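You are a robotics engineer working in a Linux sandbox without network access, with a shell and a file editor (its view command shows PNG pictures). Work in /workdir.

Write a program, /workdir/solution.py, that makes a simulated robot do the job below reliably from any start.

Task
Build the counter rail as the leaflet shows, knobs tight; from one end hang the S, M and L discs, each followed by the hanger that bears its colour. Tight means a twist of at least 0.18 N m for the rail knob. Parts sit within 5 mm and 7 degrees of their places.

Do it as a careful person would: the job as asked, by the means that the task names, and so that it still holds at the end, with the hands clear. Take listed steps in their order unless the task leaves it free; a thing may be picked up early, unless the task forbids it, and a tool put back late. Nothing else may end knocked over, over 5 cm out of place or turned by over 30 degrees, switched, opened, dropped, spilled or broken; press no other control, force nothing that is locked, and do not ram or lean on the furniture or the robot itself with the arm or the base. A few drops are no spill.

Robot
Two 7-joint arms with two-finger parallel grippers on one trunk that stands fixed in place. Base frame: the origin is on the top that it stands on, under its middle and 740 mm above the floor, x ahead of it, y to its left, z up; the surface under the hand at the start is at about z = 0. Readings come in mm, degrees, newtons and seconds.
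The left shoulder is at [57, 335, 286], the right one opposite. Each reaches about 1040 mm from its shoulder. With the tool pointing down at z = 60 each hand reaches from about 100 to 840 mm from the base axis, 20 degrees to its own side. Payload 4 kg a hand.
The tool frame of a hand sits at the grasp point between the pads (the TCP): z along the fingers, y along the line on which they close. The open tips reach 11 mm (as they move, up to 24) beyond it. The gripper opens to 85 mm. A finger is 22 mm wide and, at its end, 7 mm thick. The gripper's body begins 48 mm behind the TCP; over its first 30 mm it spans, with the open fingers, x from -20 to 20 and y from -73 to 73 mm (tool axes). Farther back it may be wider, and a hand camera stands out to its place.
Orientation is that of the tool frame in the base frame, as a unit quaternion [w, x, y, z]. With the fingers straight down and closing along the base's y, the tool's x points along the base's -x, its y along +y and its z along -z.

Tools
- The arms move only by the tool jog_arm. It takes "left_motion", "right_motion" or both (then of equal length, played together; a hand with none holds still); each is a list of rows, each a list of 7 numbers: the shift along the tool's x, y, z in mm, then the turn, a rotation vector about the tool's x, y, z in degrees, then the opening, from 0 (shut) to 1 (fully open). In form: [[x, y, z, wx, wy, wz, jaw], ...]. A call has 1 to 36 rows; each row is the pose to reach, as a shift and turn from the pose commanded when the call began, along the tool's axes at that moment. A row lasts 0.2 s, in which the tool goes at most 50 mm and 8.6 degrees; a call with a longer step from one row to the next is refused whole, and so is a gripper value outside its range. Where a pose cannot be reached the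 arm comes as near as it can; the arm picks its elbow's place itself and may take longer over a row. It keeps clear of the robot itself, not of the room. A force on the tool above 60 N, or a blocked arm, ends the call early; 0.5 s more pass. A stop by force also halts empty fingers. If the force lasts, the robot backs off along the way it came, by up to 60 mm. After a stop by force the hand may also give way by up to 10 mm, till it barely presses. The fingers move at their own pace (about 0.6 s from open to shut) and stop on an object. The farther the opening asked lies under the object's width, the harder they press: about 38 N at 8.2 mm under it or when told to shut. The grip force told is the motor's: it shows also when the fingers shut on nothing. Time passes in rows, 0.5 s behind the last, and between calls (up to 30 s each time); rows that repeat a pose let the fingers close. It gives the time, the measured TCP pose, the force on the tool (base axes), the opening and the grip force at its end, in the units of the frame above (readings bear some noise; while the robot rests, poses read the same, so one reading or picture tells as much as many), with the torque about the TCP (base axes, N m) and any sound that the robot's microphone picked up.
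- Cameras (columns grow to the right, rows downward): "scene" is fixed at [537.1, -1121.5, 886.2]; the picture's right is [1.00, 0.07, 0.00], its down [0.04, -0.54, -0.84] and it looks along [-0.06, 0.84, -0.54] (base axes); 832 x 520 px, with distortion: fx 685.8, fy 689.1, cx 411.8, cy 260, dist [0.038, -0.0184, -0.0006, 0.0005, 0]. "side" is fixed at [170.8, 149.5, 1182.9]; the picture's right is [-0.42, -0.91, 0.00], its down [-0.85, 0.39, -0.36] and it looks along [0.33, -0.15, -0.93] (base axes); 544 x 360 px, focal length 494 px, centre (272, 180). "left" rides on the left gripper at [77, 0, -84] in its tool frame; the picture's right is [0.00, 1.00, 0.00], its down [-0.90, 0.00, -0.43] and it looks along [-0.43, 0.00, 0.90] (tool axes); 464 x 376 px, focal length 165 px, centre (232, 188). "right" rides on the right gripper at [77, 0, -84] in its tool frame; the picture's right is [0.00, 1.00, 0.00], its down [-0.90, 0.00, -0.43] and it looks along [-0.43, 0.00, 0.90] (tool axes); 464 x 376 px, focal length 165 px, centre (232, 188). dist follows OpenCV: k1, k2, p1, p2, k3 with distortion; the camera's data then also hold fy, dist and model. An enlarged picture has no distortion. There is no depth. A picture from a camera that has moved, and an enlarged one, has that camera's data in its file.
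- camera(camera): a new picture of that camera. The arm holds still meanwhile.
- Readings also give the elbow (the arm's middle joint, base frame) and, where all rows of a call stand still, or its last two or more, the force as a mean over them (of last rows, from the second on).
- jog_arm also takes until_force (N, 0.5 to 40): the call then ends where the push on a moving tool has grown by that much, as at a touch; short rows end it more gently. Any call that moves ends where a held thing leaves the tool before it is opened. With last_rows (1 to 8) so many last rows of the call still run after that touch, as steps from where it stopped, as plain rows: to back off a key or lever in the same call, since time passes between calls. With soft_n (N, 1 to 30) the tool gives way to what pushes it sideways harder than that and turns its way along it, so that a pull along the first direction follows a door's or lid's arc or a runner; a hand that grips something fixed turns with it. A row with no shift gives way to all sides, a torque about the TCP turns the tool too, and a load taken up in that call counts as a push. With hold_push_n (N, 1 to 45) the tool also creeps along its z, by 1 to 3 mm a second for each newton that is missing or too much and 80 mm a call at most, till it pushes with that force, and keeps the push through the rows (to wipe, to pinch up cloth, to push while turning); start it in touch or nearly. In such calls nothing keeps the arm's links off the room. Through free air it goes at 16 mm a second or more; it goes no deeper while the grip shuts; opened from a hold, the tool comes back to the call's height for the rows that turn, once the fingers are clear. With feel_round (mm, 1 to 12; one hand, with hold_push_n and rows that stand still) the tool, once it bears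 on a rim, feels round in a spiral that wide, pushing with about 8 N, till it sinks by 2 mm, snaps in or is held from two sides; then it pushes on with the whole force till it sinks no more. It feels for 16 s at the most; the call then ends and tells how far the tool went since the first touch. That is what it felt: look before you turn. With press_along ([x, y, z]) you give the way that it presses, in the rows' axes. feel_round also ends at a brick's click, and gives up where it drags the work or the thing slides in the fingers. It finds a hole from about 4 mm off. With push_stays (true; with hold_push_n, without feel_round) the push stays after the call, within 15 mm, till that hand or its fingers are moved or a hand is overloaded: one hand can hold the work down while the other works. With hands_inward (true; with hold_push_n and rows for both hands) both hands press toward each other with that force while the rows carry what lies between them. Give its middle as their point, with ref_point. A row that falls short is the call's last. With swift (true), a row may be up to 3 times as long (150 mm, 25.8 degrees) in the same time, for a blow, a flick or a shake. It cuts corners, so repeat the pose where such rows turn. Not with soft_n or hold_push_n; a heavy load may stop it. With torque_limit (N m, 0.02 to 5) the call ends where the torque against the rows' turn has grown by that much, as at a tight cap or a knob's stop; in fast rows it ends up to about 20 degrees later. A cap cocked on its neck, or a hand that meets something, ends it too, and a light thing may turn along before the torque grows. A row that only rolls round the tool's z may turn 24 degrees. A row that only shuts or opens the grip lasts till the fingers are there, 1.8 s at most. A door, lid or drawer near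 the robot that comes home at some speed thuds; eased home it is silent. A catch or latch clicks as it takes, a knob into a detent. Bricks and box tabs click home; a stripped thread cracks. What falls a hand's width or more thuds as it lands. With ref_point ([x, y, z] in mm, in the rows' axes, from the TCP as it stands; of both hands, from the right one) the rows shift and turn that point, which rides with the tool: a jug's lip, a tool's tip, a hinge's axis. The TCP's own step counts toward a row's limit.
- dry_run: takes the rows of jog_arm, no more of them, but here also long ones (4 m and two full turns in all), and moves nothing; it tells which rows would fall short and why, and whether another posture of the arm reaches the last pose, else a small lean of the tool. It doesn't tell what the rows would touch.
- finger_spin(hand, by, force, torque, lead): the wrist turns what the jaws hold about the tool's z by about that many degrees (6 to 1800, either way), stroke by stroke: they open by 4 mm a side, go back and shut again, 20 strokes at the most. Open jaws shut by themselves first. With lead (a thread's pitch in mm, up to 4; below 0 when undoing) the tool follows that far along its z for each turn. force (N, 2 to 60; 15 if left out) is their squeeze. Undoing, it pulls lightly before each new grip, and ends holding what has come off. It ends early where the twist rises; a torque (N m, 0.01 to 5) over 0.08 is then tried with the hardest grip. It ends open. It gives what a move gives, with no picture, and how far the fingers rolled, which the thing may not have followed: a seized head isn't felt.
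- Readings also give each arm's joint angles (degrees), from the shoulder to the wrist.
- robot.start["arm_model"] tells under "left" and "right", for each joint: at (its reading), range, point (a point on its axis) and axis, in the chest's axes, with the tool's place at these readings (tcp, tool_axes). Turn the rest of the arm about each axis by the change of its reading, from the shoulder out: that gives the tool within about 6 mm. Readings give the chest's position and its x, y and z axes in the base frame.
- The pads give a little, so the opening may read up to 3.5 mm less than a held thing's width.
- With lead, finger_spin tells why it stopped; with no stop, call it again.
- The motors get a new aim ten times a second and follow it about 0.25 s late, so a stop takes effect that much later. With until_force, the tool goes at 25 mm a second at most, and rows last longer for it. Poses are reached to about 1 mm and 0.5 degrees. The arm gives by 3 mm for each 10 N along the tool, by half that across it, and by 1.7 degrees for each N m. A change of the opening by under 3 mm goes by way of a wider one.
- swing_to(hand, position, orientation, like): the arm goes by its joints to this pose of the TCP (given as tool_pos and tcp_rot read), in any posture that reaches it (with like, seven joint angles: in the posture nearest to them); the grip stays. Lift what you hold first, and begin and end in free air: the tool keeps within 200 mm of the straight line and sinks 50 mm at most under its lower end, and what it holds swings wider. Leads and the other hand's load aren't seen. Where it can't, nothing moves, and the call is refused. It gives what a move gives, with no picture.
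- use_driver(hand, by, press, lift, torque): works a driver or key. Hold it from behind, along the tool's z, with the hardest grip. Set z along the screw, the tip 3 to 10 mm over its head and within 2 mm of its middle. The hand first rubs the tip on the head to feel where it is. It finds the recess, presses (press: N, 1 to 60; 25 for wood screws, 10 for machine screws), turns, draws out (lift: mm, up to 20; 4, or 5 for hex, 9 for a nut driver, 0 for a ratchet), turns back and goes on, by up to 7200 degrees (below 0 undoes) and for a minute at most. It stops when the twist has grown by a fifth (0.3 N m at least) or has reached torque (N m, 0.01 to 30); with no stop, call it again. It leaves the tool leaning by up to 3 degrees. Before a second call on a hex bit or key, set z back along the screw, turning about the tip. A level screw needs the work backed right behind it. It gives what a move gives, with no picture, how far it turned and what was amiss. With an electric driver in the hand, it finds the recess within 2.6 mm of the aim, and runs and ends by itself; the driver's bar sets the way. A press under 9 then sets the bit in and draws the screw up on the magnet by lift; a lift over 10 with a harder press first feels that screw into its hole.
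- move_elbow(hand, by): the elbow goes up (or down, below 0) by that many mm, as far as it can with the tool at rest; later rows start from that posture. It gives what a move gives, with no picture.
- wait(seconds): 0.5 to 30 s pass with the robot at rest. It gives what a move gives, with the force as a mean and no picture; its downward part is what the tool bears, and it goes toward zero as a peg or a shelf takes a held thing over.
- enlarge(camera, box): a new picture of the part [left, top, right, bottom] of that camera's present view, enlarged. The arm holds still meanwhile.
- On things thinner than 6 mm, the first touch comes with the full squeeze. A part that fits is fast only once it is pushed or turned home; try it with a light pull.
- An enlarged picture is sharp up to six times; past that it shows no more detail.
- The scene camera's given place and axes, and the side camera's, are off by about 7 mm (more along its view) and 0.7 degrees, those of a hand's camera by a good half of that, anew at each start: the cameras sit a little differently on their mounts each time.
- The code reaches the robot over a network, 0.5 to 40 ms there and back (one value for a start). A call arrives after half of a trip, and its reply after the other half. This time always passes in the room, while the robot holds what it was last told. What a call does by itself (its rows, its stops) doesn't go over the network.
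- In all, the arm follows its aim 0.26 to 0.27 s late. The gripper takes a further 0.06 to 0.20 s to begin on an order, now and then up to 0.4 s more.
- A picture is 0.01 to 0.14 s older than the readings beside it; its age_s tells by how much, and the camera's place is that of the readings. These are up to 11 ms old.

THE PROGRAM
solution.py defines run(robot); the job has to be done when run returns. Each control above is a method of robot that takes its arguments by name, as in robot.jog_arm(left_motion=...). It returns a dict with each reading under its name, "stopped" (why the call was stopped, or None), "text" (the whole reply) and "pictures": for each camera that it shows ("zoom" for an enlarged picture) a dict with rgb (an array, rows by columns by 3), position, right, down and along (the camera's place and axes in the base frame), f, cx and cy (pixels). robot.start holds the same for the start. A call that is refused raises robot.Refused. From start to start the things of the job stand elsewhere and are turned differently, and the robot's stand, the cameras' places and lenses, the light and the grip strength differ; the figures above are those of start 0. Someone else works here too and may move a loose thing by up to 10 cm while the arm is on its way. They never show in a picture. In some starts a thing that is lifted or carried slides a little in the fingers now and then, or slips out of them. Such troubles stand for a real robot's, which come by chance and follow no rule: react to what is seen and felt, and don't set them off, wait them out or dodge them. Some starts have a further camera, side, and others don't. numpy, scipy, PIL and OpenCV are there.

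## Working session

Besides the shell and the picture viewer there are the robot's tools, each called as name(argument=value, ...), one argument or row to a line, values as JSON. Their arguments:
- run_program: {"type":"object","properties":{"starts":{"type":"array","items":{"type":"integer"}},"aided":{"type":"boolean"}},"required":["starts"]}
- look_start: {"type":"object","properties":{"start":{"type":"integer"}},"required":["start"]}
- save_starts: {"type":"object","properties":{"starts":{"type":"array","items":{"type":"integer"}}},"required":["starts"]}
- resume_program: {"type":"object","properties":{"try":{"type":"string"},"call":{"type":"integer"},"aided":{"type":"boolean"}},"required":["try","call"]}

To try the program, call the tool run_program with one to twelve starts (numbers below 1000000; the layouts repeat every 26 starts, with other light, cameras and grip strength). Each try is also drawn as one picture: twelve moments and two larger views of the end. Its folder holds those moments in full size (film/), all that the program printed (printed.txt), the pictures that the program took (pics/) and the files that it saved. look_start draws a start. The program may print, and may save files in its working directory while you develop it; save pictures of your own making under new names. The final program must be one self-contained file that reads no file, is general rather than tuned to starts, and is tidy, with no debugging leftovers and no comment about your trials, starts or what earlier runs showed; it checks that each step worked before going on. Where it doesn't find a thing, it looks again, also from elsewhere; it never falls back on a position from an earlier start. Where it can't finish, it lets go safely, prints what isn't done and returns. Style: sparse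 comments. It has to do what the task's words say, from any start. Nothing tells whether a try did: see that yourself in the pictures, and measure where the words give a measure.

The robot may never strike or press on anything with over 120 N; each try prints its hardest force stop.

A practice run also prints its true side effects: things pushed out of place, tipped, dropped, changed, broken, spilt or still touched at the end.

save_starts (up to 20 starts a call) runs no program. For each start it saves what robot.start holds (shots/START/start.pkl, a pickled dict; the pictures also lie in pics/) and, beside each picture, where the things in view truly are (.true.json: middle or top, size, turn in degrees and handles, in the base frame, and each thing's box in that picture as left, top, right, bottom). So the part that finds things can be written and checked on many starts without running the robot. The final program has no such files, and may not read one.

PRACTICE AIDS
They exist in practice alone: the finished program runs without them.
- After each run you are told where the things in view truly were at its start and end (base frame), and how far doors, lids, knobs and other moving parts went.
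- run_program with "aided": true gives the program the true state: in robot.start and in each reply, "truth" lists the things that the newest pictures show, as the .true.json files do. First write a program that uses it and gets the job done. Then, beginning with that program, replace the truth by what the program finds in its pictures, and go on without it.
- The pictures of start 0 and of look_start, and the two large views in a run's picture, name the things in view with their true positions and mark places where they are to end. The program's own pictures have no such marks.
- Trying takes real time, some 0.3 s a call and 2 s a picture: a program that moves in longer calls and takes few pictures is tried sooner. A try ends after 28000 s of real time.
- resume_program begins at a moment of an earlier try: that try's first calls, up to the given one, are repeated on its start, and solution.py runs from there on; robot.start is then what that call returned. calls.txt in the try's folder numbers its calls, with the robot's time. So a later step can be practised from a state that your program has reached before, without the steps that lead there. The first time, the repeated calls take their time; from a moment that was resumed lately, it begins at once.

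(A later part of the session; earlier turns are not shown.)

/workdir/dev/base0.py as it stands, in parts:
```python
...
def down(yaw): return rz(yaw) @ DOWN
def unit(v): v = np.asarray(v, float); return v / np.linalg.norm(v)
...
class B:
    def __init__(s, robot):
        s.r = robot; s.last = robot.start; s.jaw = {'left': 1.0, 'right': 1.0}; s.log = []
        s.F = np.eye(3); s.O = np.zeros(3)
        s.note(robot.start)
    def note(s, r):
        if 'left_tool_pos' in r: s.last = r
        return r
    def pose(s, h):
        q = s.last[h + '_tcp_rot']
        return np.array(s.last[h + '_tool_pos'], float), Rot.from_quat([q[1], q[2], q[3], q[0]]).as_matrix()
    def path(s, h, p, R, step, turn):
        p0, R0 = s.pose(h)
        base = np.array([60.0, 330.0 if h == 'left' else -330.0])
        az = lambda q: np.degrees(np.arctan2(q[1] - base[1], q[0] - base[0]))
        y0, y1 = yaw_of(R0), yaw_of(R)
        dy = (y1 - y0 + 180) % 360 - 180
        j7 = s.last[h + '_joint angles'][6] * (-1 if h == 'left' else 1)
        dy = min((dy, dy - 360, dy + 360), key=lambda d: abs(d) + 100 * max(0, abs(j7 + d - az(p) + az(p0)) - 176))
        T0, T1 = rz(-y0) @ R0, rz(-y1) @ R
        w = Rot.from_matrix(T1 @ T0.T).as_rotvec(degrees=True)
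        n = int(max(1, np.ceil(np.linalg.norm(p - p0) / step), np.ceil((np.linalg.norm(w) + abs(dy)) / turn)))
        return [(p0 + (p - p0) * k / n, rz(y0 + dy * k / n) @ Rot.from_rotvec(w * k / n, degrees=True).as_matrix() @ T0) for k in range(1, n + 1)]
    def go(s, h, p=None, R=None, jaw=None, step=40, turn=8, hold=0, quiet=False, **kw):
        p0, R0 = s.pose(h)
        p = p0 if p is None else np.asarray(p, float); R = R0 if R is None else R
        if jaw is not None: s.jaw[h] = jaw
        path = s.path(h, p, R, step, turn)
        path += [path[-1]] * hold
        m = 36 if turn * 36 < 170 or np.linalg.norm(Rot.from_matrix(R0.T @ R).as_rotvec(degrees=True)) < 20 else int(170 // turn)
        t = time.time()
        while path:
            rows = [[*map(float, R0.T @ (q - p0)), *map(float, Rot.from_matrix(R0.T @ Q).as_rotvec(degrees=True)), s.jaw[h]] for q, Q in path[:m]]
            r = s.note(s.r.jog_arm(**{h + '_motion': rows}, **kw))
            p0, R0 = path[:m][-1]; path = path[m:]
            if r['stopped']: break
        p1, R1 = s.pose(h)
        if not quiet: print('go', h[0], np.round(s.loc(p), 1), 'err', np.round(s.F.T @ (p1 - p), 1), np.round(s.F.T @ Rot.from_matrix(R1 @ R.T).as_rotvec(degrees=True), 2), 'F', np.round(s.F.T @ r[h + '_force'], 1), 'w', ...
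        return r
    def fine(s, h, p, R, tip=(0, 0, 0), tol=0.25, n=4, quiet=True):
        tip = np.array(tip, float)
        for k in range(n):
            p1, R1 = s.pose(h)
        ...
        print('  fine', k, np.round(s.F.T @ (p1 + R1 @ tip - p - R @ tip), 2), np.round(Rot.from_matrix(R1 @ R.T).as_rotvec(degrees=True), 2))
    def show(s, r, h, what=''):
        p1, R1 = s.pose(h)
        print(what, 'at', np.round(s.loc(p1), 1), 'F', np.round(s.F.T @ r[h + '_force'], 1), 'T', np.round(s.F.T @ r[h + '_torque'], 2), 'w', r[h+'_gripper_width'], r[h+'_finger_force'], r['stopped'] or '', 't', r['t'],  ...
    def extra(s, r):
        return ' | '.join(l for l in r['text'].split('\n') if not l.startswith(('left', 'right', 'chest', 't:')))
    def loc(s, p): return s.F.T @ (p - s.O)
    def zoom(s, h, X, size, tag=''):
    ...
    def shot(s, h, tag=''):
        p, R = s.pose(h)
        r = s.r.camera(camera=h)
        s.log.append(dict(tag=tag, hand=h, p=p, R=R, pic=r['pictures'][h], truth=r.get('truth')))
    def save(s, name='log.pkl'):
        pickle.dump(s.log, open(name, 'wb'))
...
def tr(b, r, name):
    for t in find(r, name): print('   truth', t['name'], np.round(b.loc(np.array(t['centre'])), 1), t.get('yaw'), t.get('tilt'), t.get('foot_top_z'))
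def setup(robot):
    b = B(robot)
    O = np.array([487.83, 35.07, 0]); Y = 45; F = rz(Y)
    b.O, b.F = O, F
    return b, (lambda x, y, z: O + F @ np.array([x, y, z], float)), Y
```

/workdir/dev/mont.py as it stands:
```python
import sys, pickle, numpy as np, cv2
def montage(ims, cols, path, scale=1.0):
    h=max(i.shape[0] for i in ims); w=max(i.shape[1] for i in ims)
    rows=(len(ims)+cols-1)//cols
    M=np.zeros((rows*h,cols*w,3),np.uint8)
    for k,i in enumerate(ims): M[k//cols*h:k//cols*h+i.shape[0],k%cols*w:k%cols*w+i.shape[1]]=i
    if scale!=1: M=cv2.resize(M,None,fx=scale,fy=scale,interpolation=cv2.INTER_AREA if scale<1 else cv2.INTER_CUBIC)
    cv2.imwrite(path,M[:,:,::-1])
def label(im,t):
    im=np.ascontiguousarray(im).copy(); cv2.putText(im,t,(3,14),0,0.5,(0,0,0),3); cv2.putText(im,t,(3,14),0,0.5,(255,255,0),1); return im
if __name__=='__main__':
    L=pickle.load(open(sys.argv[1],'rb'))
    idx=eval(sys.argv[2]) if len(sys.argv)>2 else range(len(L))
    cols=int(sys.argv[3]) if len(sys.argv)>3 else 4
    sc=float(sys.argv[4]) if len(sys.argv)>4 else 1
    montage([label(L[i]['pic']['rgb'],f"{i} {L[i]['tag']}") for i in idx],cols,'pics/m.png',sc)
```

```bash
cd /workdir; cat runs/009_start0/printed.txt | tr -s ' '
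```

```text
go r [-250. -300. 350.] err [-0.7 0.2 -0.2] [-0.06 -0.15 -0.03] F [ 0.2 0.2 -0.4] w 85.2 0.1 t 6.9 
go l [ 0. 0. 300.] err [-0.4 0.3 0.3] [0.36 0.03 0.08] F [-0.2 1.3 -0.1] w 85.2 0.0 t 14.2 
[0.4 0. 0. 0. 0. 0. ] -> [ 0.5 -0.6 0.2] [0. 0. 0.] [12.8, 35.9, -42.8, 66.5, 23.5, 86.2, -6.6]
[0.8 0. 0. 0. 0. 0. ] -> [ 0.1 -0.6 0.1] [0. 0. 0.] [12.8, 35.9, -42.8, 66.5, 23.5, 86.2, -6.6]
[1.2 0. 0. 0. 0. 0. ] -> [ 0.9 -0.6 0.2] [0. 0. 0.] [13.0, 36.1, -42.7, 66.1, 23.6, 86.4, -6.6]
[1.6 0. 0. 0. 0. 0. ] -> [1.2 0.1 0.2] [0. 0. 0.] [13.1, 36.1, -42.7, 66.0, 23.6, 86.4, -6.6]
[2. 0. 0. 0. 0. 0.] -> [0.7 0.1 0.3] [0. 0. 0.] [13.1, 36.1, -42.7, 66.0, 23.6, 86.4, -6.6]
[2.4 0. 0. 0. 0. 0. ] -> [ 0.6 -1.6 0.1] [ 0.04 0.11 -0. ] [13.0, 36.1, -42.7, 65.9, 23.6, 86.4, -6.5]
[2.8 0. 0. 0. 0. 0. ] -> [ 0.6 -0.8 0.1] [0. 0. 0.] [13.2, 36.2, -42.6, 65.8, 23.7, 86.5, -6.5]
[3.2 0. 0. 0. 0. 0. ] -> [ 0.1 -0.8 0.2] [0. 0. 0.] [13.1, 36.2, -42.6, 65.8, 23.7, 86.5, -6.5]
[2.8 0. 0. 0. 0. 0. ] -> [-0.1 -0.4 0.5] [ 0.04 0.11 -0. ] [13.0, 36.1, -42.7, 66.1, 23.6, 86.3, -6.6]
[2.4 0. 0. 0. 0. 0. ] -> [ 0.4 -0.4 0.9] [0. 0. 0.] [13.1, 36.2, -42.7, 66.1, 23.6, 86.3, -6.6]
[2. 0. 0. 0. 0. 0.] -> [-0.1 -1.1 0.2] [ 0.04 0.11 -0. ] [12.9, 36.0, -42.7, 66.1, 23.6, 86.3, -6.5]
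[1.6 0. 0. 0. 0. 0. ] -> [-0.2 -0.3 0.1] [ 0.04 0.11 -0. ] [12.9, 35.9, -42.7, 66.3, 23.5, 86.2, -6.6]
[1.2 0. 0. 0. 0. 0. ] -> [ 0.2 -0.3 1.3] [0. 0. 0.] [12.9, 36.0, -42.7, 66.5, 23.5, 86.1, -6.6]
[0.8 0. 0. 0. 0. 0. ] -> [ 0.7 -0.2 1.2] [0. 0. 0.] [12.9, 35.9, -42.7, 66.5, 23.5, 86.1, -6.6]
[0.4 0. 0. 0. 0. 0. ] -> [ 1.1 -0.2 1.2] [0. 0. 0.] [12.9, 35.9, -42.7, 66.5, 23.5, 86.1, -6.6]
[0. 0. 0. 0. 0. 0.] -> [ 0.6 -1.1 0.1] [ 0.04 0.11 -0. ] [12.8, 35.8, -42.7, 66.5, 23.5, 86.2, -6.5]
[0. 0. 0. 0. 0. 0.1] -> [ 0.6 -1.1 0.2] [ 0. 0. -0.1] [12.8, 35.8, -42.7, 66.5, 23.5, 86.2, -6.5]
[0. 0. 0. 0. 0. 0.2] -> [ 0.6 -1.1 0.1] [ 0. 0. -0.2] [12.8, 35.8, -42.7, 66.5, 23.5, 86.2, -6.5]
[0. 0. 0. 0. 0. 0.3] -> [ 0.6 -1.1 0.2] [0.05 0.11 0.17] [12.8, 35.9, -42.8, 66.5, 23.5, 86.2, -6.1]
[0. 0. 0. 0. 0. 0.4] -> [ 0.1 -0.1 0.1] [0.05 0.11 0.07] [12.7, 35.7, -42.8, 66.7, 23.5, 86.1, -6.1]
[0. 0. 0. 0. 0. 0.5] -> [ 0.1 -0.1 0.2] [ 0.05 0.11 -0.03] [12.7, 35.8, -42.8, 66.7, 23.5, 86.1, -6.1]
[0. 0. 0. 0. 0. 0.6] -> [0.7 0.3 0.4] [ 0.05 0.11 -0.13] [12.9, 35.9, -42.8, 66.5, 23.5, 86.2, -6.2]
[0. 0. 0. 0. 0. 0.5] -> [ 0. -0. 0.5] [ 0.05 0.11 -0.03] [12.7, 35.7, -42.8, 66.7, 23.5, 86.1, -6.1]
[0. 0. 0. 0. 0. 0.4] -> [-0.2 -0.2 1.4] [0.05 0.11 0.07] [12.7, 35.8, -42.8, 66.9, 23.5, 85.9, -6.2]
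[0. 0. 0. 0. 0. 0.3] -> [-0.2 -0.2 1.3] [0.05 0.11 0.17] [12.7, 35.8, -42.8, 66.9, 23.5, 85.9, -6.2]
[0. 0. 0. 0. 0. 0.2] -> [ 0.6 -0.9 1.6] [0.05 0.11 0.27] [12.8, 35.9, -42.7, 66.7, 23.5, 86.0, -6.1]
[0. 0. 0. 0. 0. 0.1] -> [ 0.6 -0.9 1.5] [0.05 0.11 0.37] [12.8, 35.9, -42.8, 66.7, 23.5, 86.0, -6.1]
[0. 0. 0. 0. 0. 0.] -> [0.1 0. 0.2] [ 0.09 0.21 -0. ] [12.8, 35.7, -42.7, 66.7, 23.4, 86.0, -6.6]
[0. 0. 5. 0. 0. 0.] -> [ 0.7 -0.5 0.9] [ 0.04 0.11 -0. ] [12.8, 36.0, -42.5, 67.3, 23.5, 85.3, -6.6]
[ 0. 0. 10. 0. 0. 0.] -> [ 0.4 -0. 1.2] [ 0.04 0.11 -0. ] [12.7, 36.1, -42.4, 68.2, 23.5, 84.4, -6.8]
[ 0. 0. 15. 0. 0. 0.] -> [ 0.2 -0.1 0.9] [ 0.04 0.11 -0. ] [12.6, 36.1, -42.3, 68.9, 23.6, 83.6, -7.0]
[ 0. 0. 10. 0. 0. 0.] -> [-0.7 -0.6 -0.2] [ 0.09 0.21 -0. ] [12.6, 35.8, -42.4, 68.3, 23.4, 84.4, -6.7]
[0. 0. 5. 0. 0. 0.] -> [ 0.4 0.4 -0.2] [ 0.09 0.21 -0. ] [12.9, 35.8, -42.3, 67.3, 23.3, 85.3, -6.6]
[0. 0. 0. 0. 0. 0.] -> [ 0.7 -0.6 -0. ] [ 0.09 0.21 -0. ] [13.0, 35.7, -42.3, 66.5, 23.2, 86.1, -6.4]
[0. 0. 5. 0. 0. 0.] -> [ 0.9 -0.1 -0.3] [ 0.04 0.11 -0. ] [13.0, 35.9, -42.2, 67.1, 23.3, 85.4, -6.5]
[ 0. 0. 10. 0. 0. 0.] -> [ 0.6 -1.5 0.4] [ 0.04 0.11 -0. ] [12.8, 36.0, -42.1, 67.9, 23.3, 84.5, -6.5]
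[ 0. 0. 15. 0. 0. 0.] -> [ 0.3 -0.6 0.8] [ 0.04 0.11 -0. ] [12.7, 36.1, -42.0, 68.9, 23.4, 83.6, -6.8]
```

```bash
cd /workdir; python3 - <<'EOF'
s=open('dev/base0.py').read()
s=s.replace("        s.note(robot.start)\n","        s.note(robot.start); s.cmd = {h: s.pose(h) for h in ('left', 'right')}\n")
s=s.replace("    def path(s, h, p, R, step, turn):\n        p0, R0 = s.pose(h)","    def path(s, h, p, R, step, turn):\n        p0, R0 = s.cmd[h]")
s=s.replace("quiet=False, **kw):\n        p0, R0 = s.pose(h)","quiet=False, **kw):\n        p0, R0 = s.cmd[h]")
s=s.replace("""            p0, R0 = path[:m][-1]; path = path[m:]
            if r['stopped']: break
""","""            a = p0
            p0, R0 = path[:m][-1]; path = path[m:]
            s.cmd[h] = p0, R0
            if r['stopped'] or 'hold_push_n' in kw:
                q = s.pose(h)[0]; d = p0 - a
                s.cmd[h] = (a + d * ((q - a) @ d) / (d @ d) if d @ d > 1 and 'hold_push_n' not in kw else q), R0
                break
""")
s=s.replace("r['stopped'] or '', 't', r['t'], s.extra(r))\n        return r","'T', np.round(s.F.T @ r[h + '_torque'], 2), 't', r['t'], s.extra(r)[:260])\n        return r")
s=s.replace("r['stopped'] or '', 't', r['t'], s.extra(r))","'t', r['t'], s.extra(r)[:400])")
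s=s.replace("    def show(s, r",'''    def swing(s, h, p, R):
        q = Rot.from_matrix(R).as_quat()
        r = s.note(s.r.swing_to(hand=h, position=[float(x) for x in p], orientation=[float(x) for x in q[[3, 0, 1, 2]]], like=s.last[h + '_joint angles']))
        s.cmd[h] = np.array(p), R
        s.show(r, h, 'swing')
    def show(s, r''')
open('dev/base0.py','w').write(s)
EOF
cat > dev/e5.py <<'EOF'
def run(robot):
    b, W, Y = setup(robot)
    h = 'left'
    R = down(Y + 90)
    b.swing(h, W(190, 0, 330), R)
    b.swing('right', W(-250, -300, 350), R)
    # bar
    R = down(Y + 180)
    b.go(h, W(0, -130, 330), R, jaw=0.4)
    b.go(h, W(0, -130, 100), R, hold=1)
    b.shot(h, 'overbar')
    b.go(h, W(0, -130, 42), R, step=15, hold=2)
    b.go(h, jaw=0, hold=4)
    b.go(h, W(0, -130, 70), R, step=8, hold=2)
    b.go(h, W(0, -130, 270), R)
    b.go(h, W(0, 0, 270), R, hold=2)
    b.shot(h, 'held')
    b.zoom(h, W(50, 0, 267), 100, 'held')
    z = 226 + 23
    b.go(h, W(0, 0, z + 4), R, hold=3)
    for dz in (0, -2, -4, -8, -14, -20, -26, -30, -32):
        r = b.go(h, W(0, 0, z + dz), R, step=2, hold=3, until_force=5)
        if r['stopped']: break
    b.go(h, jaw=0.3, hold=3)
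    b.go(h, W(0, 0, 300), R, step=20)
    tr(b, robot.camera(camera='scene'), 'bar')
    tr(b, robot.camera(camera='scene'), 'upr')
    # knob
    R = down(Y + 90)
    b.go(h, W(280, -125, 300), R, jaw=0.6)
    b.go(h, W(280, -125, 100), R)
    b.swing(h, W(280, -125, 100), R)
    b.zoom(h, W(280, -125, 25), 40, 'knob')
    b.go(h, W(280, -125, 37), R, step=15, hold=2)
    b.zoom(h, W(280, -125, 25), 40, 'knob')
    b.go(h, jaw=0, hold=4)
    b.go(h, W(280, -125, 300), R, hold=2)
    b.zoom(h, W(280, -125, 288), 50, 'knobheld')
    tr(b, robot.camera(camera=h), 'knob')
    b.go(h, W(190, 0, 300), R)
    b.go(h, W(190, 0, 226 + 26 + 4), R, hold=2)
    b.zoom(h, W(190, 0, 235), 50, 'knobover')
    b.go(h, W(190, 0, 226 + 26 - 10), R, step=1.5, until_force=5)
    b.zoom(h, W(190, 0, 235), 50, 'knobon')
    b.show(b.note(robot.finger_spin(hand=h, by=360, lead=1.0, force=20, torque=0.25)), h, 'spin')
    tr(b, robot.camera(camera=h), 'knob')
    b.zoom(h, W(190, 0, 235), 50, 'spun')
    b.show(b.note(robot.finger_spin(hand=h, by=1800, lead=1.0, force=20, torque=0.25)), h, 'spin')
    tr(b, robot.camera(camera=h), 'knob')
    b.zoom(h, W(190, 0, 235), 50, 'spun')
    b.save()
EOF
cat dev/base0.py dev/e5.py > solution.py; tail -3 runs/008_start0/calls.txt
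```

```text
61 91.1 s jog_arm
62 91.1 s camera
63 91.1 s camera
```

resume_program(
  try="008_start0",
  call=61,
  aided=true,
)

```text
start 0: the program crashed; ended at 132 s after 29 calls; force stops 0; side effects: none; picture: runs/010_start0/film.png
truly, at the start (base frame, mm): rail upright middle [629.0, 290.0, 117.0], turned 45.0 degrees; rail upright middle [693.0, 354.0, 117.0], turned 45.0 degrees; notched bar middle [580.0, -57.0, 29.0], turned 45.0 degrees; yellow size disc middle [774.0, 293.0, 48.0], turned 45.0 degrees; small child hanger middle [266.0, -215.0, 86.0], turned 45.0 degrees; green size disc middle [697.0, 216.0, 48.0], turned 45.0 degrees; medium child hanger middle [227.0, -254.0, 86.0], turned 45.0 degrees; red size disc middle [735.0, 255.0, 48.0], turned 45.0 degrees; large child hanger middle [304.0, -176.0, 86.0], turned 45.0 degrees; rail knob middle [774.0, 145.0, 25.0], turned 45.0 degrees; rail knob middle [838.0, 209.0, 25.0], turned 45.0 degrees; rail foot middle [488.0, 35.0, 26.0], turned 45.0 degrees; rail board middle [502.0, 21.0, 32.0], turned 45.0 degrees
truly, at the end (base frame, mm): rail upright middle [354.0, -99.0, 121.0], turned 45.0 degrees; rail upright middle [622.0, 170.0, 121.0], turned 45.0 degrees; notched bar middle [487.0, 35.0, 205.0], turned 45.0 degrees; yellow size disc middle [774.0, 293.0, 48.0], turned 45.0 degrees; small child hanger middle [266.0, -215.0, 86.0], turned 45.0 degrees; green size disc middle [697.0, 216.0, 48.0], turned 45.0 degrees; medium child hanger middle [227.0, -254.0, 86.0], turned 45.0 degrees; red size disc middle [735.0, 255.0, 48.0], turned 45.0 degrees; large child hanger middle [305.0, -176.0, 86.0], turned 45.0 degrees; rail knob middle [774.0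, 145.0, 25.0], turned 45.0 degrees; rail knob middle [838.0, 209.0, 25.0], turned 45.0 degrees; rail board middle [502.0, 21.0, 32.0], turned 45.0 degrees; rail foot middle [488.0, 35.0, 26.0], turned 45.0 degrees; rail leaflet middle [284.0, 209.0, 133.0], turned 48.0 degrees
l [  0.   0. 245.] err [ 0.1 -0.4  0.7] [ 0.    0.   -0.08] F [-0.1 -0.1 -2.1] w 8.1 37.9 T [ 0.01 -0.02 -0.01] t 113.8 
go l [  0.   0. 241.] err [-0.4  0.3  0.1] [ 0.    0.   -0.08] F [ 0.4 -0.1 -2.1] w 8.1 38.0 T [ 0.04  0.01 -0.01] t 115.4 
go l [  0.   0. 235.] err [-0.6  0.9  0.8] [ 0.    0.   -0.08] F [-1.2 -0.4 -2.8] w 8.1 37.6 T [-0.03  0.   -0.01] t 117.1 
go l [  0.   0. 229.] err [ 0.   0.5 -0.2] [ 0.    0.   -0.08] F [-0.1 -0.2 -2.4] w 8.1 37.3 T [ 0.01  0.01 -0.01] t 118.9 
go l [  0.   0. 223.] err [-0.1  0.3 -0.5] [ 0.    0.   -0.08] F [-0.3  0.6 -1.6] w 8.1 37.5 T [ 0.01  0.03 -0.01] t 120.6 
go l [  0.   0. 219.] err [ 0.1  0.7 -0.1] [ 0.    0.   -0.08] F [-0.1 -0.1 -1.4] w 8.1 37.8 T [-0.01  0.    0.03] t 122.2 
go l [  0.   0. 217.] err [0.2 0.4 1.1] [ 0.    0.   -0.08] F [ 0.3 -0.4  2.4] w 8.1 38.0 T [ 0.04 -0.04  0.03] t 123.5 
go l [  0.   0. 217.] err [0.3 0.6 1. ] [ 0.11 -0.04 -0.08] F [ 0.6 -0.6 -0.5] w 25.5 0.0 T [ 0.01 -0.   -0.02] t 125.5 
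go l [  0.   0. 300.] err [2.3 0.2 1.3] [-0.04 -0.11 -0.08] F [-0.  -0.6 -0.6] w 25.5 0.1 T [0.   0.   0.01] t 127.1 
   truth notched bar [ -0.6   0.5 205. ] 45.0 0 [195.0, 215.0]
   truth rail upright [-189.4   -0.2  121. ] 45.0 0 [15.0, 226.0]
   truth rail upright [190.3   0.5 121. ] 45.0 0 [15.0, 226.0]
go l [ 280. -125.  300.] err [-93.   39.4   0.5] [ 0.09 -0.21 29.83] F [-0.5  0.2  0.3] w 51.9 0.1 T [ 0.04 -0.01 -0.04] t 129.8 
go l [ 280. -125.  100.] err [-89.4  42.9   0.5] [ 0.2  -0.17 29.83] F [ 0.2  1.1 -0.6] w 51.9 0.0 T [-0.01 -0.02  0.  ] t 131.9 
Traceback (most recent call last):
  File "solution.py", line 139, in run
    b.swing(h, W(280, -125, 100), R)
    ~~~~~~~^^^^^^^^^^^^^^^^^^^^^^^^^
  File "solution.py", line 73, in swing
    r = s.note(s.r.swing_to(hand=h, position=[float(x) for x in p], orientation=[float(x) for x in q[[3, 0, 1, 2]]], like=s.last[h + '_joint angles']))
               ~~~~~~~~~~~~^^^^^^^^^^^^^^^^^^^^^^^^^^^^^^^^^^^^^^^^^^^^^^^^^^^^^^^^^^^^^^^^^^^^^^^^^^^^^^^^^^^^^^^^^^^^^^^^^^^^^^^^^^^^^^^^^^^^^^^^^^^
Refused: it found no way there; nothing moved
```

```bash
cd /workdir; head -14 runs/010_start0/printed.txt | cut -c1-250; cat runs/010_start0/calls.txt | sed -n 60,68p; ls runs/010_start0/pics
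```

```text
swing at [189.9  -0.2 329.7] F [ 1.3  0.4 -0.2] T [-0.01 -0.01  0.02] w 38.1 0.0 t 91.7 
swing at [-250.7 -299.9  350.1] F [ 0.1  0.4 -0.5] T [0.   0.   0.01] w 85.2 0.0 t 92.5 
go l [   0. -130.  330.] err [-0.5  1.6 -0.8] [-0.26 -0.02  0.03] F [ 0.5 -0.6  0.7] w 34.2 0.1 T [-0.01  0.    0.  ] t 97.0 
go l [   0. -130.  100.] err [1.8 1.8 0.1] [ 0.    0.   -0.08] F [0.4 0.7 0.4] w 34.2 0.0 T [ 0.01 -0.02  0.  ] t 99.2 
go l [   0. -130.   42.] err [ 1.1 -0.1 -0.1] [ 0.    0.   -0.08] F [ 0.5  0.6 -0.3] w 34.2 0.0 T [-0.01  0.01 -0.01] t 101.0 
go l [   0. -130.   42.] err [ 1.1 -0.1  0.1] [ 0.    0.   -0.08] F [-0.2  0.5 -0.3] w 8.1 38.2 T [ 0.03 -0.04  0.03] t 102.9 
go l [   0. -130.   70.] err [1.2 0.7 1.2] [ 0.    0.   -0.08] F [ 0.8  0.4 -2.1] w 8.1 37.5 T [-0.01  0.    0.  ] t 104.7 
go l [   0. -130.  270.] err [ 1.3  1.8 -0.9] [ 0.    0.   -0.08] F [ 0.3  0.6 -2.4] w 8.1 38.0 T [-0.03  0.    0.04] t 106.4 
go l [  0.   0. 270.] err [ 0.8 -1.5  0.6] [ 0.    0.   -0.08] F [-0.1  0.1 -1.5] w 8.1 37.7 T [-0.02  0.01 -0.03] t 108.2 
go l [  0.   0. 253.] err [ 1.  -0.4  0.6] [ 0.    0.   -0.08] F [-0.1  0.4 -1.7] w 8.1 37.7 T [ 0.01 -0.04  0.  ] t 109.6 
go l [  0.   0. 249.] err [0.1 0.9 1.8] [ 0.    0.   -0.08] F [-0.6  1.1 -1.7] w 8.1 37.8 T [-0.04  0.    0.01] t 111.2 
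go l [  0.   0. 247.] err [0.1 0.9 1.1] [ 0.    0.   -0.08] F [-0.8  0.1 -2.3] w 8.1 37.9 T [0.   0.04 0.01] t 112.5 
go l [  0.   0. 245.] err [ 0.1 -0.4  0.7] [ 0.    0.   -0.08] F [-0.1 -0.1 -2.1] w 8.1 37.9 T [ 0.01 -0.02 -0.01] t 113.8 
go l [  0.   0. 241.] err [-0.4  0.3  0.1] [ 0.    0.   -0.08] F [ 0.4 -0.1 -2.1] w 8.1 38.0 T [ 0.04  0.01 -0.01] t 115.4 
60 88.3 s jog_arm
61 90.9 s jog_arm
62 91.7 s swing_to
63 92.5 s swing_to
64 97.0 s jog_arm
65 99.2 s jog_arm
66 99.2 s camera
67 101.0 s jog_arm
68 102.9 s jog_arm
083_left.json
083_left.png
090_left.json
090_left.png
091_zoom.json
091_zoom.png
107_scene.json
107_scene.png
108_scene.json
108_scene.png
```

```bash
cd /workdir; tail -7 runs/010_start0/calls.txt; cat > dev/e6.py <<'EOF'
def run(robot):
    b, W, Y = setup(robot)
    h = 'left'
    print(robot.start['text'])
    p0, R0 = b.pose(h)
    path = b.path(h, W(280, -125, 300), down(Y + 90), 40, 8)
    rows = [[*map(float, R0.T @ (q - p0)), *map(float, Rot.from_matrix(R0.T @ Q).as_rotvec(degrees=True)), .6] for q, Q in path]
    r = robot.dry_run(left_motion=rows); print(r)
    r = robot.jog_arm(left_motion=rows); print(r['text'])
EOF
cat dev/base0.py dev/e6.py > solution.py
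```

```text
83 123.5 s jog_arm
84 125.5 s jog_arm
85 127.1 s jog_arm
86 127.1 s camera
87 127.1 s camera
88 129.8 s jog_arm
89 131.9 s jog_arm
```

resume_program(
  try="010_start0",
  call=85,
)

```text
start 0: the program ran to its end; ended at 129 s after 2 calls; force stops 0; side effects: none; picture: runs/011_start0/film.png
truly, at the start (base frame, mm): rail upright middle [629.0, 290.0, 117.0], turned 45.0 degrees; rail upright middle [693.0, 354.0, 117.0], turned 45.0 degrees; notched bar middle [580.0, -57.0, 29.0], turned 45.0 degrees; yellow size disc middle [774.0, 293.0, 48.0], turned 45.0 degrees; small child hanger middle [266.0, -215.0, 86.0], turned 45.0 degrees; green size disc middle [697.0, 216.0, 48.0], turned 45.0 degrees; medium child hanger middle [227.0, -254.0, 86.0], turned 45.0 degrees; red size disc middle [735.0, 255.0, 48.0], turned 45.0 degrees; large child hanger middle [304.0, -176.0, 86.0], turned 45.0 degrees; rail knob middle [774.0, 145.0, 25.0], turned 45.0 degrees; rail knob middle [838.0, 209.0, 25.0], turned 45.0 degrees; rail foot middle [488.0, 35.0, 26.0], turned 45.0 degrees; rail board middle [502.0, 21.0, 32.0], turned 45.0 degrees
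truly, at the end (base frame, mm): rail upright middle [354.0, -99.0, 121.0], turned 45.0 degrees; rail upright middle [622.0, 170.0, 121.0], turned 45.0 degrees; notched bar middle [487.0, 35.0, 205.0], turned 45.0 degrees; yellow size disc middle [774.0, 293.0, 48.0], turned 45.0 degrees; small child hanger middle [266.0, -215.0, 86.0], turned 45.0 degrees; green size disc middle [696.0, 216.0, 48.0], turned 45.0 degrees; medium child hanger middle [227.0, -254.0, 86.0], turned 45.0 degrees; red size disc middle [735.0, 255.0, 48.0], turned 45.0 degrees; large child hanger middle [305.0, -176.0, 86.0], turned 45.0 degrees; rail knob middle [774.0, 145.0, 25.0], turned 45.0 degrees; rail knob middle [838.0, 209.0, 25.0], turned 45.0 degrees; rail foot middle [488.0, 35.0, 26.0], turned 45.0 degrees; rail board middle [502.0, 21.0, 32.0], turned 45.0 degrees
t: 126.8
left_tool_pos: [489.4, 36.8, 301.2]
left_tcp_rot: [0.0, 0.925, 0.381, 0.001]
left_force: [0.2, 0.1, -1.1]
left_torque: [0.02, 0.01, 0.01]
left_gripper_width: 25.7
left_finger_force: 0.0
left_joint angles: [40.1, 29.5, 10.4, 68.3, -5.1, 82.5, -75.1]
left_elbow: [221.9, 201.5, 648.2]
right_tool_pos: [522.7, -354.1, 350.0]
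right_tcp_rot: [-0.001, 0.924, -0.382, 0.001]
right_force: [0.6, -0.5, 0.0]
right_torque: [0.01, -0.02, 0.02]
right_gripper_width: 85.2
right_finger_force: 0.0
right_joint angles: [0.4, 20.6, 5.5, 73.1, -2.0, 86.2, -40.0]
right_elbow: [206.7, -331.1, 679.2]
left joints allow a turn about the tool's z of: [290.0, -110.0]
chest position: [-0.2, 0.3, 285.8]
chest axes: [[1.0, 0.0, 0.0], [0.0, 1.0, 0.0], [0.0, 0.0, 1.0]]
{'stopped': None, 'text': 'left hand would fall short: row 9, 10, 11, 12 (row 9: joint 4 at its end (1 is at the shoulder); short by 21.0 mm and 6.0 degrees; no clear posture reaches the last pose from here; it does with the tool turned by [0.0, -30.0, 0.0] degrees about the base axes)', 'left hand would fall short': 'row 9, 10, 11, 12 (row 9: joint 4 at its end (1 is at the shoulder); short by 21.0 mm and 6.0 degrees; no clear posture reaches the last pose from here; it does with the tool turned by [0.0, -30.0, 0.0] degrees about the base axes)', 'pictures': {}}
t: 129.5
left_tool_pos: [681.2, 106.5, 299.4]
left_tcp_rot: [0.002, 0.991, -0.137, 0.0]
left_force: [0.1, -0.5, -0.4]
left_torque: [0.02, 0.05, -0.01]
left_gripper_width: 51.6
left_finger_force: 0.1
left_joint angles: [19.6, 62.9, 0.4, 2.3, -0.6, 114.8, -4.0]
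left_elbow: [416.2, 209.3, 480.6]
left hand out of reach, approached as far as the arm can: row 9 (row 9: joint 4 at its end (1 is at the shoulder); short by 22.0 mm and 7.0 degrees)
right_tool_pos: [522.7, -354.1, 350.1]
right_tcp_rot: [-0.001, 0.924, -0.382, 0.001]
right_force: [-0.1, 0.2, 0.1]
right_torque: [0.01, -0.05, 0.0]
right_gripper_width: 85.2
right_finger_force: 0.1
right_joint angles: [0.4, 20.6, 5.5, 73.1, -2.0, 86.2, -40.0]
right_elbow: [208.1, -333.8, 683.0]
left joints allow a turn about the tool's z of: [180.0, -170.0]
chest position: [-0.2, 0.3, 285.8]
chest axes: [[1.0, 0.0, 0.0], [0.0, 1.0, 0.0], [0.0, 0.0, 1.0]]
```

```bash
cd /workdir; cat > dev/e7.py <<'EOF'
def lean(p, R, axis=None, most=705):
    S = np.array([60, 330, 286.])
    ax = unit(np.cross([0, 0, 1.], S - p)) if axis is None else axis
    for a in range(0, 45):
        Q = Rot.from_rotvec(ax * a, degrees=True).as_matrix() @ R
        if np.linalg.norm(p - 309.5 * Q[:, 2] - S) < most: break
    print('lean', a)
    return Q
def run(robot):
    b, W, Y = setup(robot)
    h = 'left'
    b.jaw[h] = 0.3
    b.swing(h, W(0, 0, 300), down(Y + 180))
    b.swing('right', W(-250, -300, 350), down(Y + 90))
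    R = down(Y + 90)
    b.go(h, W(140, -115, 280), R, jaw=0.6)
    Q = lean(W(370, -125, 100), R)
    b.go(h, W(370, -125, 130), Q, hold=2)
    b.zoom(h, W(370, -125, 25), 40, 'knob')
    c = W(370, -125, 25)
    b.go(h, c - 70 * Q[:, 2], Q, hold=2)
    b.go(h, c - 12 * Q[:, 2], Q, step=15, hold=2)
    b.zoom(h, c, 40, 'knob')
    b.go(h, jaw=0, hold=4)
    b.go(h, c - 12 * Q[:, 2] + [0, 0, 80], Q, hold=2)
    b.zoom(h, c + [0, 0, 80], 50, 'knobheld')
    b.zoom(h, c, 50, 'under')
    c = W(140, -115, 25)
    b.go(h, c - 12 * Q[:, 2] + [0, 0, 80], Q)
    b.go(h, c - 12 * Q[:, 2] + [0, 0, 5], Q, hold=1)
    b.go(h, c - 12 * Q[:, 2] + [0, 0, -4], Q, step=1.5, until_force=3)
    b.go(h, jaw=0.55, hold=3)
    b.go(h, c + [0, 0, 60], R, step=15, hold=2)
    tr(b, robot.camera(camera=h), 'knob')
    b.zoom(h, c, 40, 'knob')
    b.go(h, c + [0, 0, 12], R, step=15, hold=2)
    b.go(h, jaw=0, hold=4)
    b.go(h, W(140, -115, 290), R)
    b.go(h, W(190, 0, 290), R, hold=2)
    b.zoom(h, W(190, 0, 278), 50, 'knobheld')
    tr(b, robot.camera(camera=h), 'knob')
    b.go(h, W(190, 0, 226 + 26 + 4), R, hold=2)
    b.zoom(h, W(190, 0, 235), 50, 'knobover')
    b.go(h, W(190, 0, 226 + 26 - 10), R, step=1.5, until_force=5)
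    b.zoom(h, W(190, 0, 235), 50, 'knobon')
    b.show(b.note(robot.finger_spin(hand=h, by=360, lead=1.0, force=20, torque=0.25)), h, 'spin')
    tr(b, robot.camera(camera=h), 'knob')
    b.zoom(h, W(190, 0, 235), 50, 'spun')
    b.show(b.note(robot.finger_spin(hand=h, by=1800, lead=1.0, force=20, torque=0.25)), h, 'spin')
    tr(b, robot.camera(camera=h), 'knob')
    b.zoom(h, W(190, 0, 235), 50, 'spun')
    b.save()
EOF
cat dev/base0.py dev/e7.py > solution.py
```

```text
(no output)
```

resume_program(
  try="010_start0",
  call=85,
  aided=true,
)

```text
start 0: the program ran to its end; ended at 257 s after 35 calls; force stops 0; side effects: none; picture: runs/012_start0/film.png
truly, at the start (base frame, mm): rail upright middle [629.0, 290.0, 117.0], turned 45.0 degrees; rail upright middle [693.0, 354.0, 117.0], turned 45.0 degrees; notched bar middle [580.0, -57.0, 29.0], turned 45.0 degrees; yellow size disc middle [774.0, 293.0, 48.0], turned 45.0 degrees; small child hanger middle [266.0, -215.0, 86.0], turned 45.0 degrees; green size disc middle [697.0, 216.0, 48.0], turned 45.0 degrees; medium child hanger middle [227.0, -254.0, 86.0], turned 45.0 degrees; red size disc middle [735.0, 255.0, 48.0], turned 45.0 degrees; large child hanger middle [304.0, -176.0, 86.0], turned 45.0 degrees; rail knob middle [774.0, 145.0, 25.0], turned 45.0 degrees; rail knob middle [838.0, 209.0, 25.0], turned 45.0 degrees; rail foot middle [488.0, 35.0, 26.0], turned 45.0 degrees; rail board middle [502.0, 21.0, 32.0], turned 45.0 degrees
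truly, at the end (base frame, mm): rail upright middle [354.0, -99.0, 121.0], turned 45.0 degrees; rail upright middle [622.0, 170.0, 121.0], turned 43.0 degrees; notched bar middle [488.0, 36.0, 205.0], turned 45.0 degrees; yellow size disc middle [774.0, 293.0, 48.0], turned 45.0 degrees; small child hanger middle [266.0, -215.0, 86.0], turned 45.0 degrees; green size disc middle [697.0, 216.0, 48.0], turned 45.0 degrees; medium child hanger middle [227.0, -254.0, 86.0], turned 45.0 degrees; red size disc middle [735.0, 255.0, 48.0], turned 45.0 degrees; large child hanger middle [305.0, -176.0, 86.0], turned 45.0 degrees; rail knob middle [774.0, 145.0, 25.0], turned 45.0 degrees; rail knob middle [622.0, 170.0, 232.0], turned -104.0 degrees; rail foot middle [488.0, 35.0, 26.0], turned 45.0 degrees; rail board middle [502.0, 21.0, 32.0], turned 45.0 degrees; rail leaflet middle [284.0, 209.0, 133.0], turned 48.0 degrees
 [-0.3  0.6  0.4] w 28.5 37.6 T [0.01 0.01 0.02] t 140.4 
go l [ 137.8 -112.   116.4] err [-0.3 -0.9 -1.8] [ 0.05 -0.11  0.14] F [-0.3 -0.6 -0.1] w 28.5 37.9 T [0.06 0.01 0.  ] t 142.3 
go l [ 137.8 -112.    41.4] err [-3.3 -0.2 -0.5] [0.11 0.04 0.13] F [ 0.2 -0.5  0.1] w 28.5 38.1 T [ 0.04  0.04 -0.05] t 143.5 
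go l [ 137.8 -112.    32.4] err [-1.4 -0.3  7.2] [0.11 0.04 0.13] F [ 0.6 -0.6  0.6] w 28.5 37.5 T [-0.01 -0.01 -0.02] t 144.9 stopped in row 4 (left hand): the force on the tool changed by as much as was asked; the commanded pose now lies on the row's line, as far along as the tool got
go l [ 137.8 -112.    39.6] err [2.2 0.9 0. ] [ 0.29 -0.1   0.32] F [ 2.9 -0.5  0.5] w 46.4 0.1 T [ 0.03 -0.03  0.01] t 146.6 
go l [ 140. -115.   85.] err [-2.8 -0.6 -1.3] [-0.26  0.02 -0.18] F [-1.   0.3 -0.8] w 46.7 0.1 T [0.   0.01 0.  ] t 148.4 
   truth rail knob [ 280.1 -124.6   25. ] 45.0 0 [11.0, 39.0]
   truth rail knob [ 139.4 -112.6   25. ] 45.0 0 [11.0, 39.0]
go l [ 140. -115.   37.] err [-1.5  0.1  5.2] [-0.18  0.42 -0.28] F [-1.6  3.3  8.1] w 47.2 1.9 T [ 0.    0.27 -0.07] t 150.4 
go l [ 140. -115.   37.] err [-6.7 -1.6  6.9] [-0.07  0.47 -0.18] F [-6.1  2.8 10.4] w 27.9 37.8 T [0.11 0.1  0.02] t 152.3 
go l [ 140. -115.  290.] err [-0.3  2.5 -0.6] [-0.06 -0.15 -0.03] F [-0.3  0.3  0.4] w 27.9 37.4 T [ 0.01 -0.01  0.02] t 156.0 
go l [190.  -0. 290.] err [-1.   0.1  1.7] [ 0.04 -0.11 -0.03] F [-0.8  0.3 -0.5] w 27.9 37.5 T [-0.05 -0.02 -0.02] t 158.0 
   truth rail knob [ 280.1 -124.6   25. ] 45.0 0 [11.0, 39.0]
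   truth rail knob [188.9   3.4 273. ] 45.0 0 [259.0, 287.0]
go l [190.  -0. 256.] err [0.8 0.7 1.6] [-0.06 -0.15  0.08] F [ 0.3 -0.7  0.3] w 27.9 37.6 T [ 0.    0.   -0.01] t 159.3 
go l [190.  -0. 242.] err [ 0.2  0.  11.7] [-0.06 -0.15  0.08] F [ 0.4 -0.8  1.2] w 27.9 37.5 T [ 0.    0.01 -0.02] t 161.1 stopped in row 6 (left hand): the force on the tool changed by as much as was asked; the commanded pose now lies on the row's line, as far along as the tool got
spin at [190.7  -0.  252.7] F [0.6 0.4 0.4] T [0.04 0.02 0.02] w 41.7 0.2 t 193.2 fingers rolled: 360.0 | strokes: 4
   truth rail knob [ 280.1 -124.6   25. ] 45.0 0 [11.0, 39.0]
   truth rail knob [190.3   0.5 234. ] 45.0 0 [220.0, 248.0]
spin at [190.9  -0.7 251.3] F [-0.2  0.9  0.7] T [-0.   -0.03  0.  ] w 41.8 0.2 t 256.9 fingers rolled: 870.0 | strokes: 6
   truth rail knob [ 280.1 -124.6   25. ] 45.0 0 [11.0, 39.0]
   truth rail knob [190.3   0.5 232. ] -104.0 0 [218.0, 246.0]
```

```bash
cd /workdir; head -12 runs/012_start0/printed.txt | cut -c1-200; python3 dev/mont.py runs/012_start0/log.pkl "range(10)" 5 0.8
```

```text
swing at [  0.3  -0.2 299.7] F [ 0.2  0.4 -0.4] T [-0.01 -0.01 -0.02] w 25.7 0.1 t 127.6 
swing at [-250.5 -299.8  350. ] F [-0.6 -0.5 -0.2] T [ 0.01  0.03 -0.02] w 85.2 0.0 t 128.3 
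go l [ 140. -115.  280.] err [-0.4 -0.8  0.5] [-0.15  0.06 -0.13] F [ 0.9 -0.5  1. ] w 51.8 0.0 T [-0.01  0.   -0.04] t 131.4 
lean 18
go l [ 370. -125.  130.] err [ 1.4  1.4 -0.3] [ 0.04  0.24 -0.01] F [ 0.5  0.2 -1.1] w 51.8 0.0 T [-0.   -0.03  0.  ] t 133.9 
go l [ 357.3 -107.5   91.6] err [2.2 0.3 0.1] [-0.07  0.2  -0.01] F [-0.3 -0.1 -0.6] w 51.8 0.0 T [0.02 0.02 0.  ] t 135.3 
go l [ 367.8 -122.    36.4] err [ 0.2 -0.6  2.3] [ 0.04  0.24 -0.01] F [0.4 1.4 2.5] w 51.8 0.2 T [ 0.08  0.11 -0.01] t 137.1 
go l [ 367.8 -122.    36.4] err [-1.4 -2.1  3.4] [-0.24 -0.01 -0.05] F [-1.3  1.3  4.2] w 28.5 37.7 T [ 0.04  0.08 -0.01] t 139.1 
go l [ 367.8 -122.   116.4] err [-0.6 -0.1  2. ] [-0.16 -0.22 -0.01] F [-0.3  0.6  0.4] w 28.5 37.6 T [0.01 0.01 0.02] t 140.4 
go l [ 137.8 -112.   116.4] err [-0.3 -0.9 -1.8] [ 0.05 -0.11  0.14] F [-0.3 -0.6 -0.1] w 28.5 37.9 T [0.06 0.01 0.  ] t 142.3 
go l [ 137.8 -112.    41.4] err [-3.3 -0.2 -0.5] [0.11 0.04 0.13] F [ 0.2 -0.5  0.1] w 28.5 38.1 T [ 0.04  0.04 -0.05] t 143.5 
go l [ 137.8 -112.    32.4] err [-1.4 -0.3  7.2] [0.11 0.04 0.13] F [ 0.6 -0.6  0.6] w 28.5 37.5 T [-0.01 -0.01 -0.02] t 144.9 stopped in row 4 (left hand): the force on the tool changed by as much as
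```

View /workdir/pics/m.png

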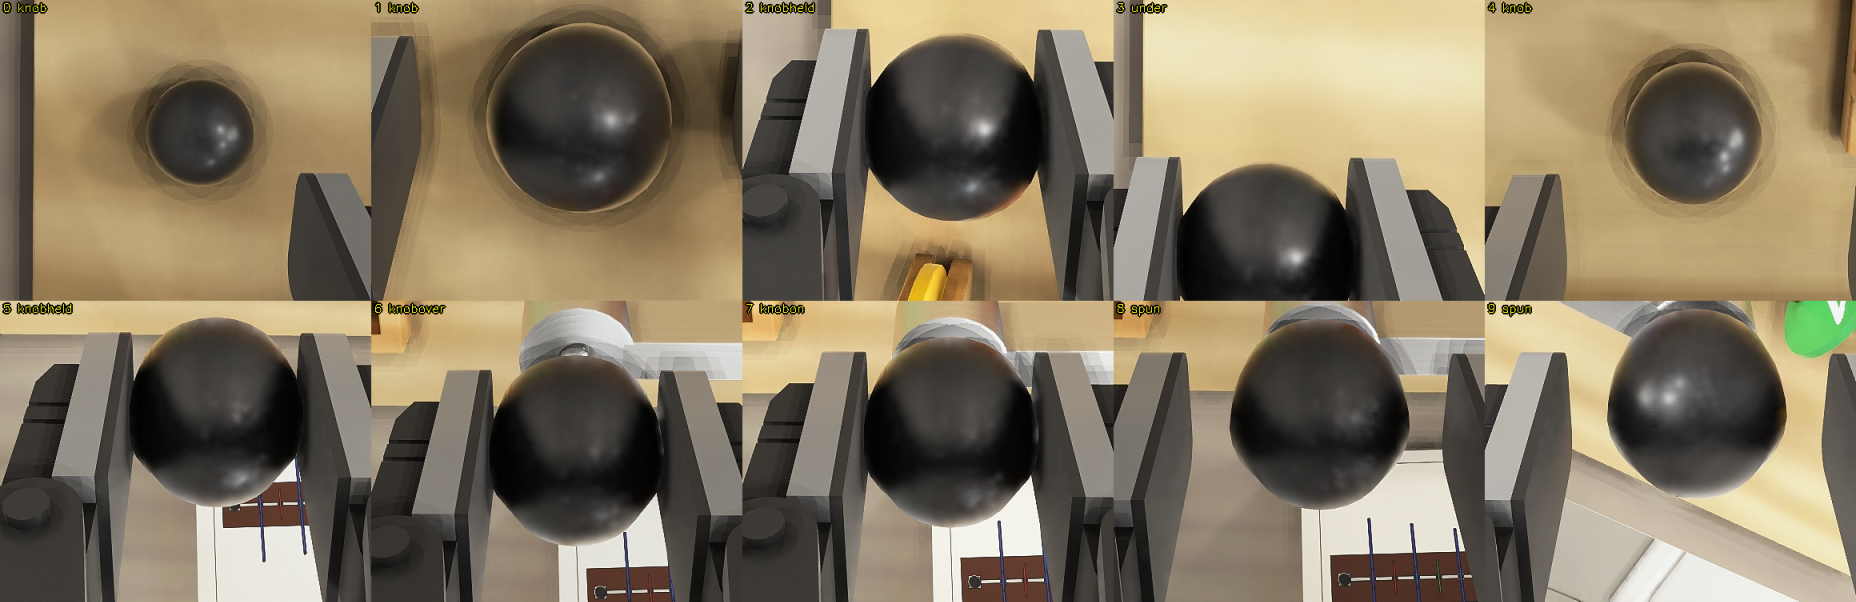

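```bash
cd /workdir; tail -7 runs/012_start0/calls.txt; python3 - <<'EOF'
s=open('dev/e7.py').read()
open('dev/base0.py','a').write(s[:s.index('def run')])
s=open('dev/base0.py').read()
s=s.replace("if not l.startswith(('left', 'right', 'chest', 't:')))","if not l.startswith(('left_', 'right_', 'chest', 't:')) and 'joints allow' not in l)")
open('dev/base0.py','w').write(s)
EOF
cat > dev/e8.py <<'EOF'
def run(robot):
    b, W, Y = setup(robot)
    h = 'left'
    b.jaw[h] = 0.5
    for k in range(3):
        r = b.note(robot.finger_spin(hand=h, by=1800, lead=1.0, force=20, torque=0.28))
        b.show(r, h, 'spin'); print({k: v for k, v in r.items() if not k.startswith(('left_', 'right_', 'chest', 'truth', 'text'))})
        tr(b, robot.camera(camera=h), 'knob')
        if r['stopped'] or len(b.extra(r)) > 50: break
    b.cmd[h] = b.pose(h)
    b.go(h, W(190, 0, 310), step=15)
    R = down(Y + 90)
    b.go(h, W(190, 0, 310), R)
    b.swing(h, W(190, 0, 310), R)
    b.go(h, W(280, 60, 320), R, jaw=0.25)
    for dx, nx in ((385, -125), (275, -25), (330, 75)):
        Q = lean(W(dx, -20, 130), R, b.F @ [-1, 0, 0])
        c = W(dx, -20, 48)
        g = c - 33 * Q[:, 2]
        b.go(h, W(dx, 0, 160), Q, hold=1)
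        b.zoom(h, c, 110, 'disc')
        b.go(h, g + [0, 0, 45], Q, hold=1)
        b.go(h, g, Q, step=15, hold=2)
        b.go(h, jaw=0, hold=4)
        b.go(h, g + [0, 0, 50], Q, step=10, hold=1)
        b.zoom(h, c + [0, 0, 50], 110, 'held')
        b.go(h, W(290, 70, 200), Q)
        b.go(h, W(280, 70, 340), Q)
        g = g - c
        b.go(h, W(nx, 0, 300) + g, Q, hold=1)
        tr(b, robot.camera(camera=h), 'disc')
        b.go(h, W(nx, 0, 258) + g, Q, hold=2)
        b.zoom(h, W(nx, 0, 230), 110, 'over')
        b.go(h, W(nx, 0, 196) + g, Q, step=3, until_force=4)
        b.go(h, jaw=0.2, hold=3)
        b.go(h, W(nx, 0, 300) + g, Q, step=15, hold=1)
        b.zoom(h, W(nx, 0, 215), 110, 'on')
        tr(b, robot.camera(camera=h), 'disc')
        b.go(h, W(280, 60, 320), R, jaw=0.25)
    b.save()
EOF
cat dev/base0.py dev/e8.py > solution.py
```

```text
114 161.1 s enlarge
115 193.2 s finger_spin
116 193.2 s camera
117 193.3 s enlarge
118 256.9 s finger_spin
119 256.9 s camera
120 256.9 s enlarge
```

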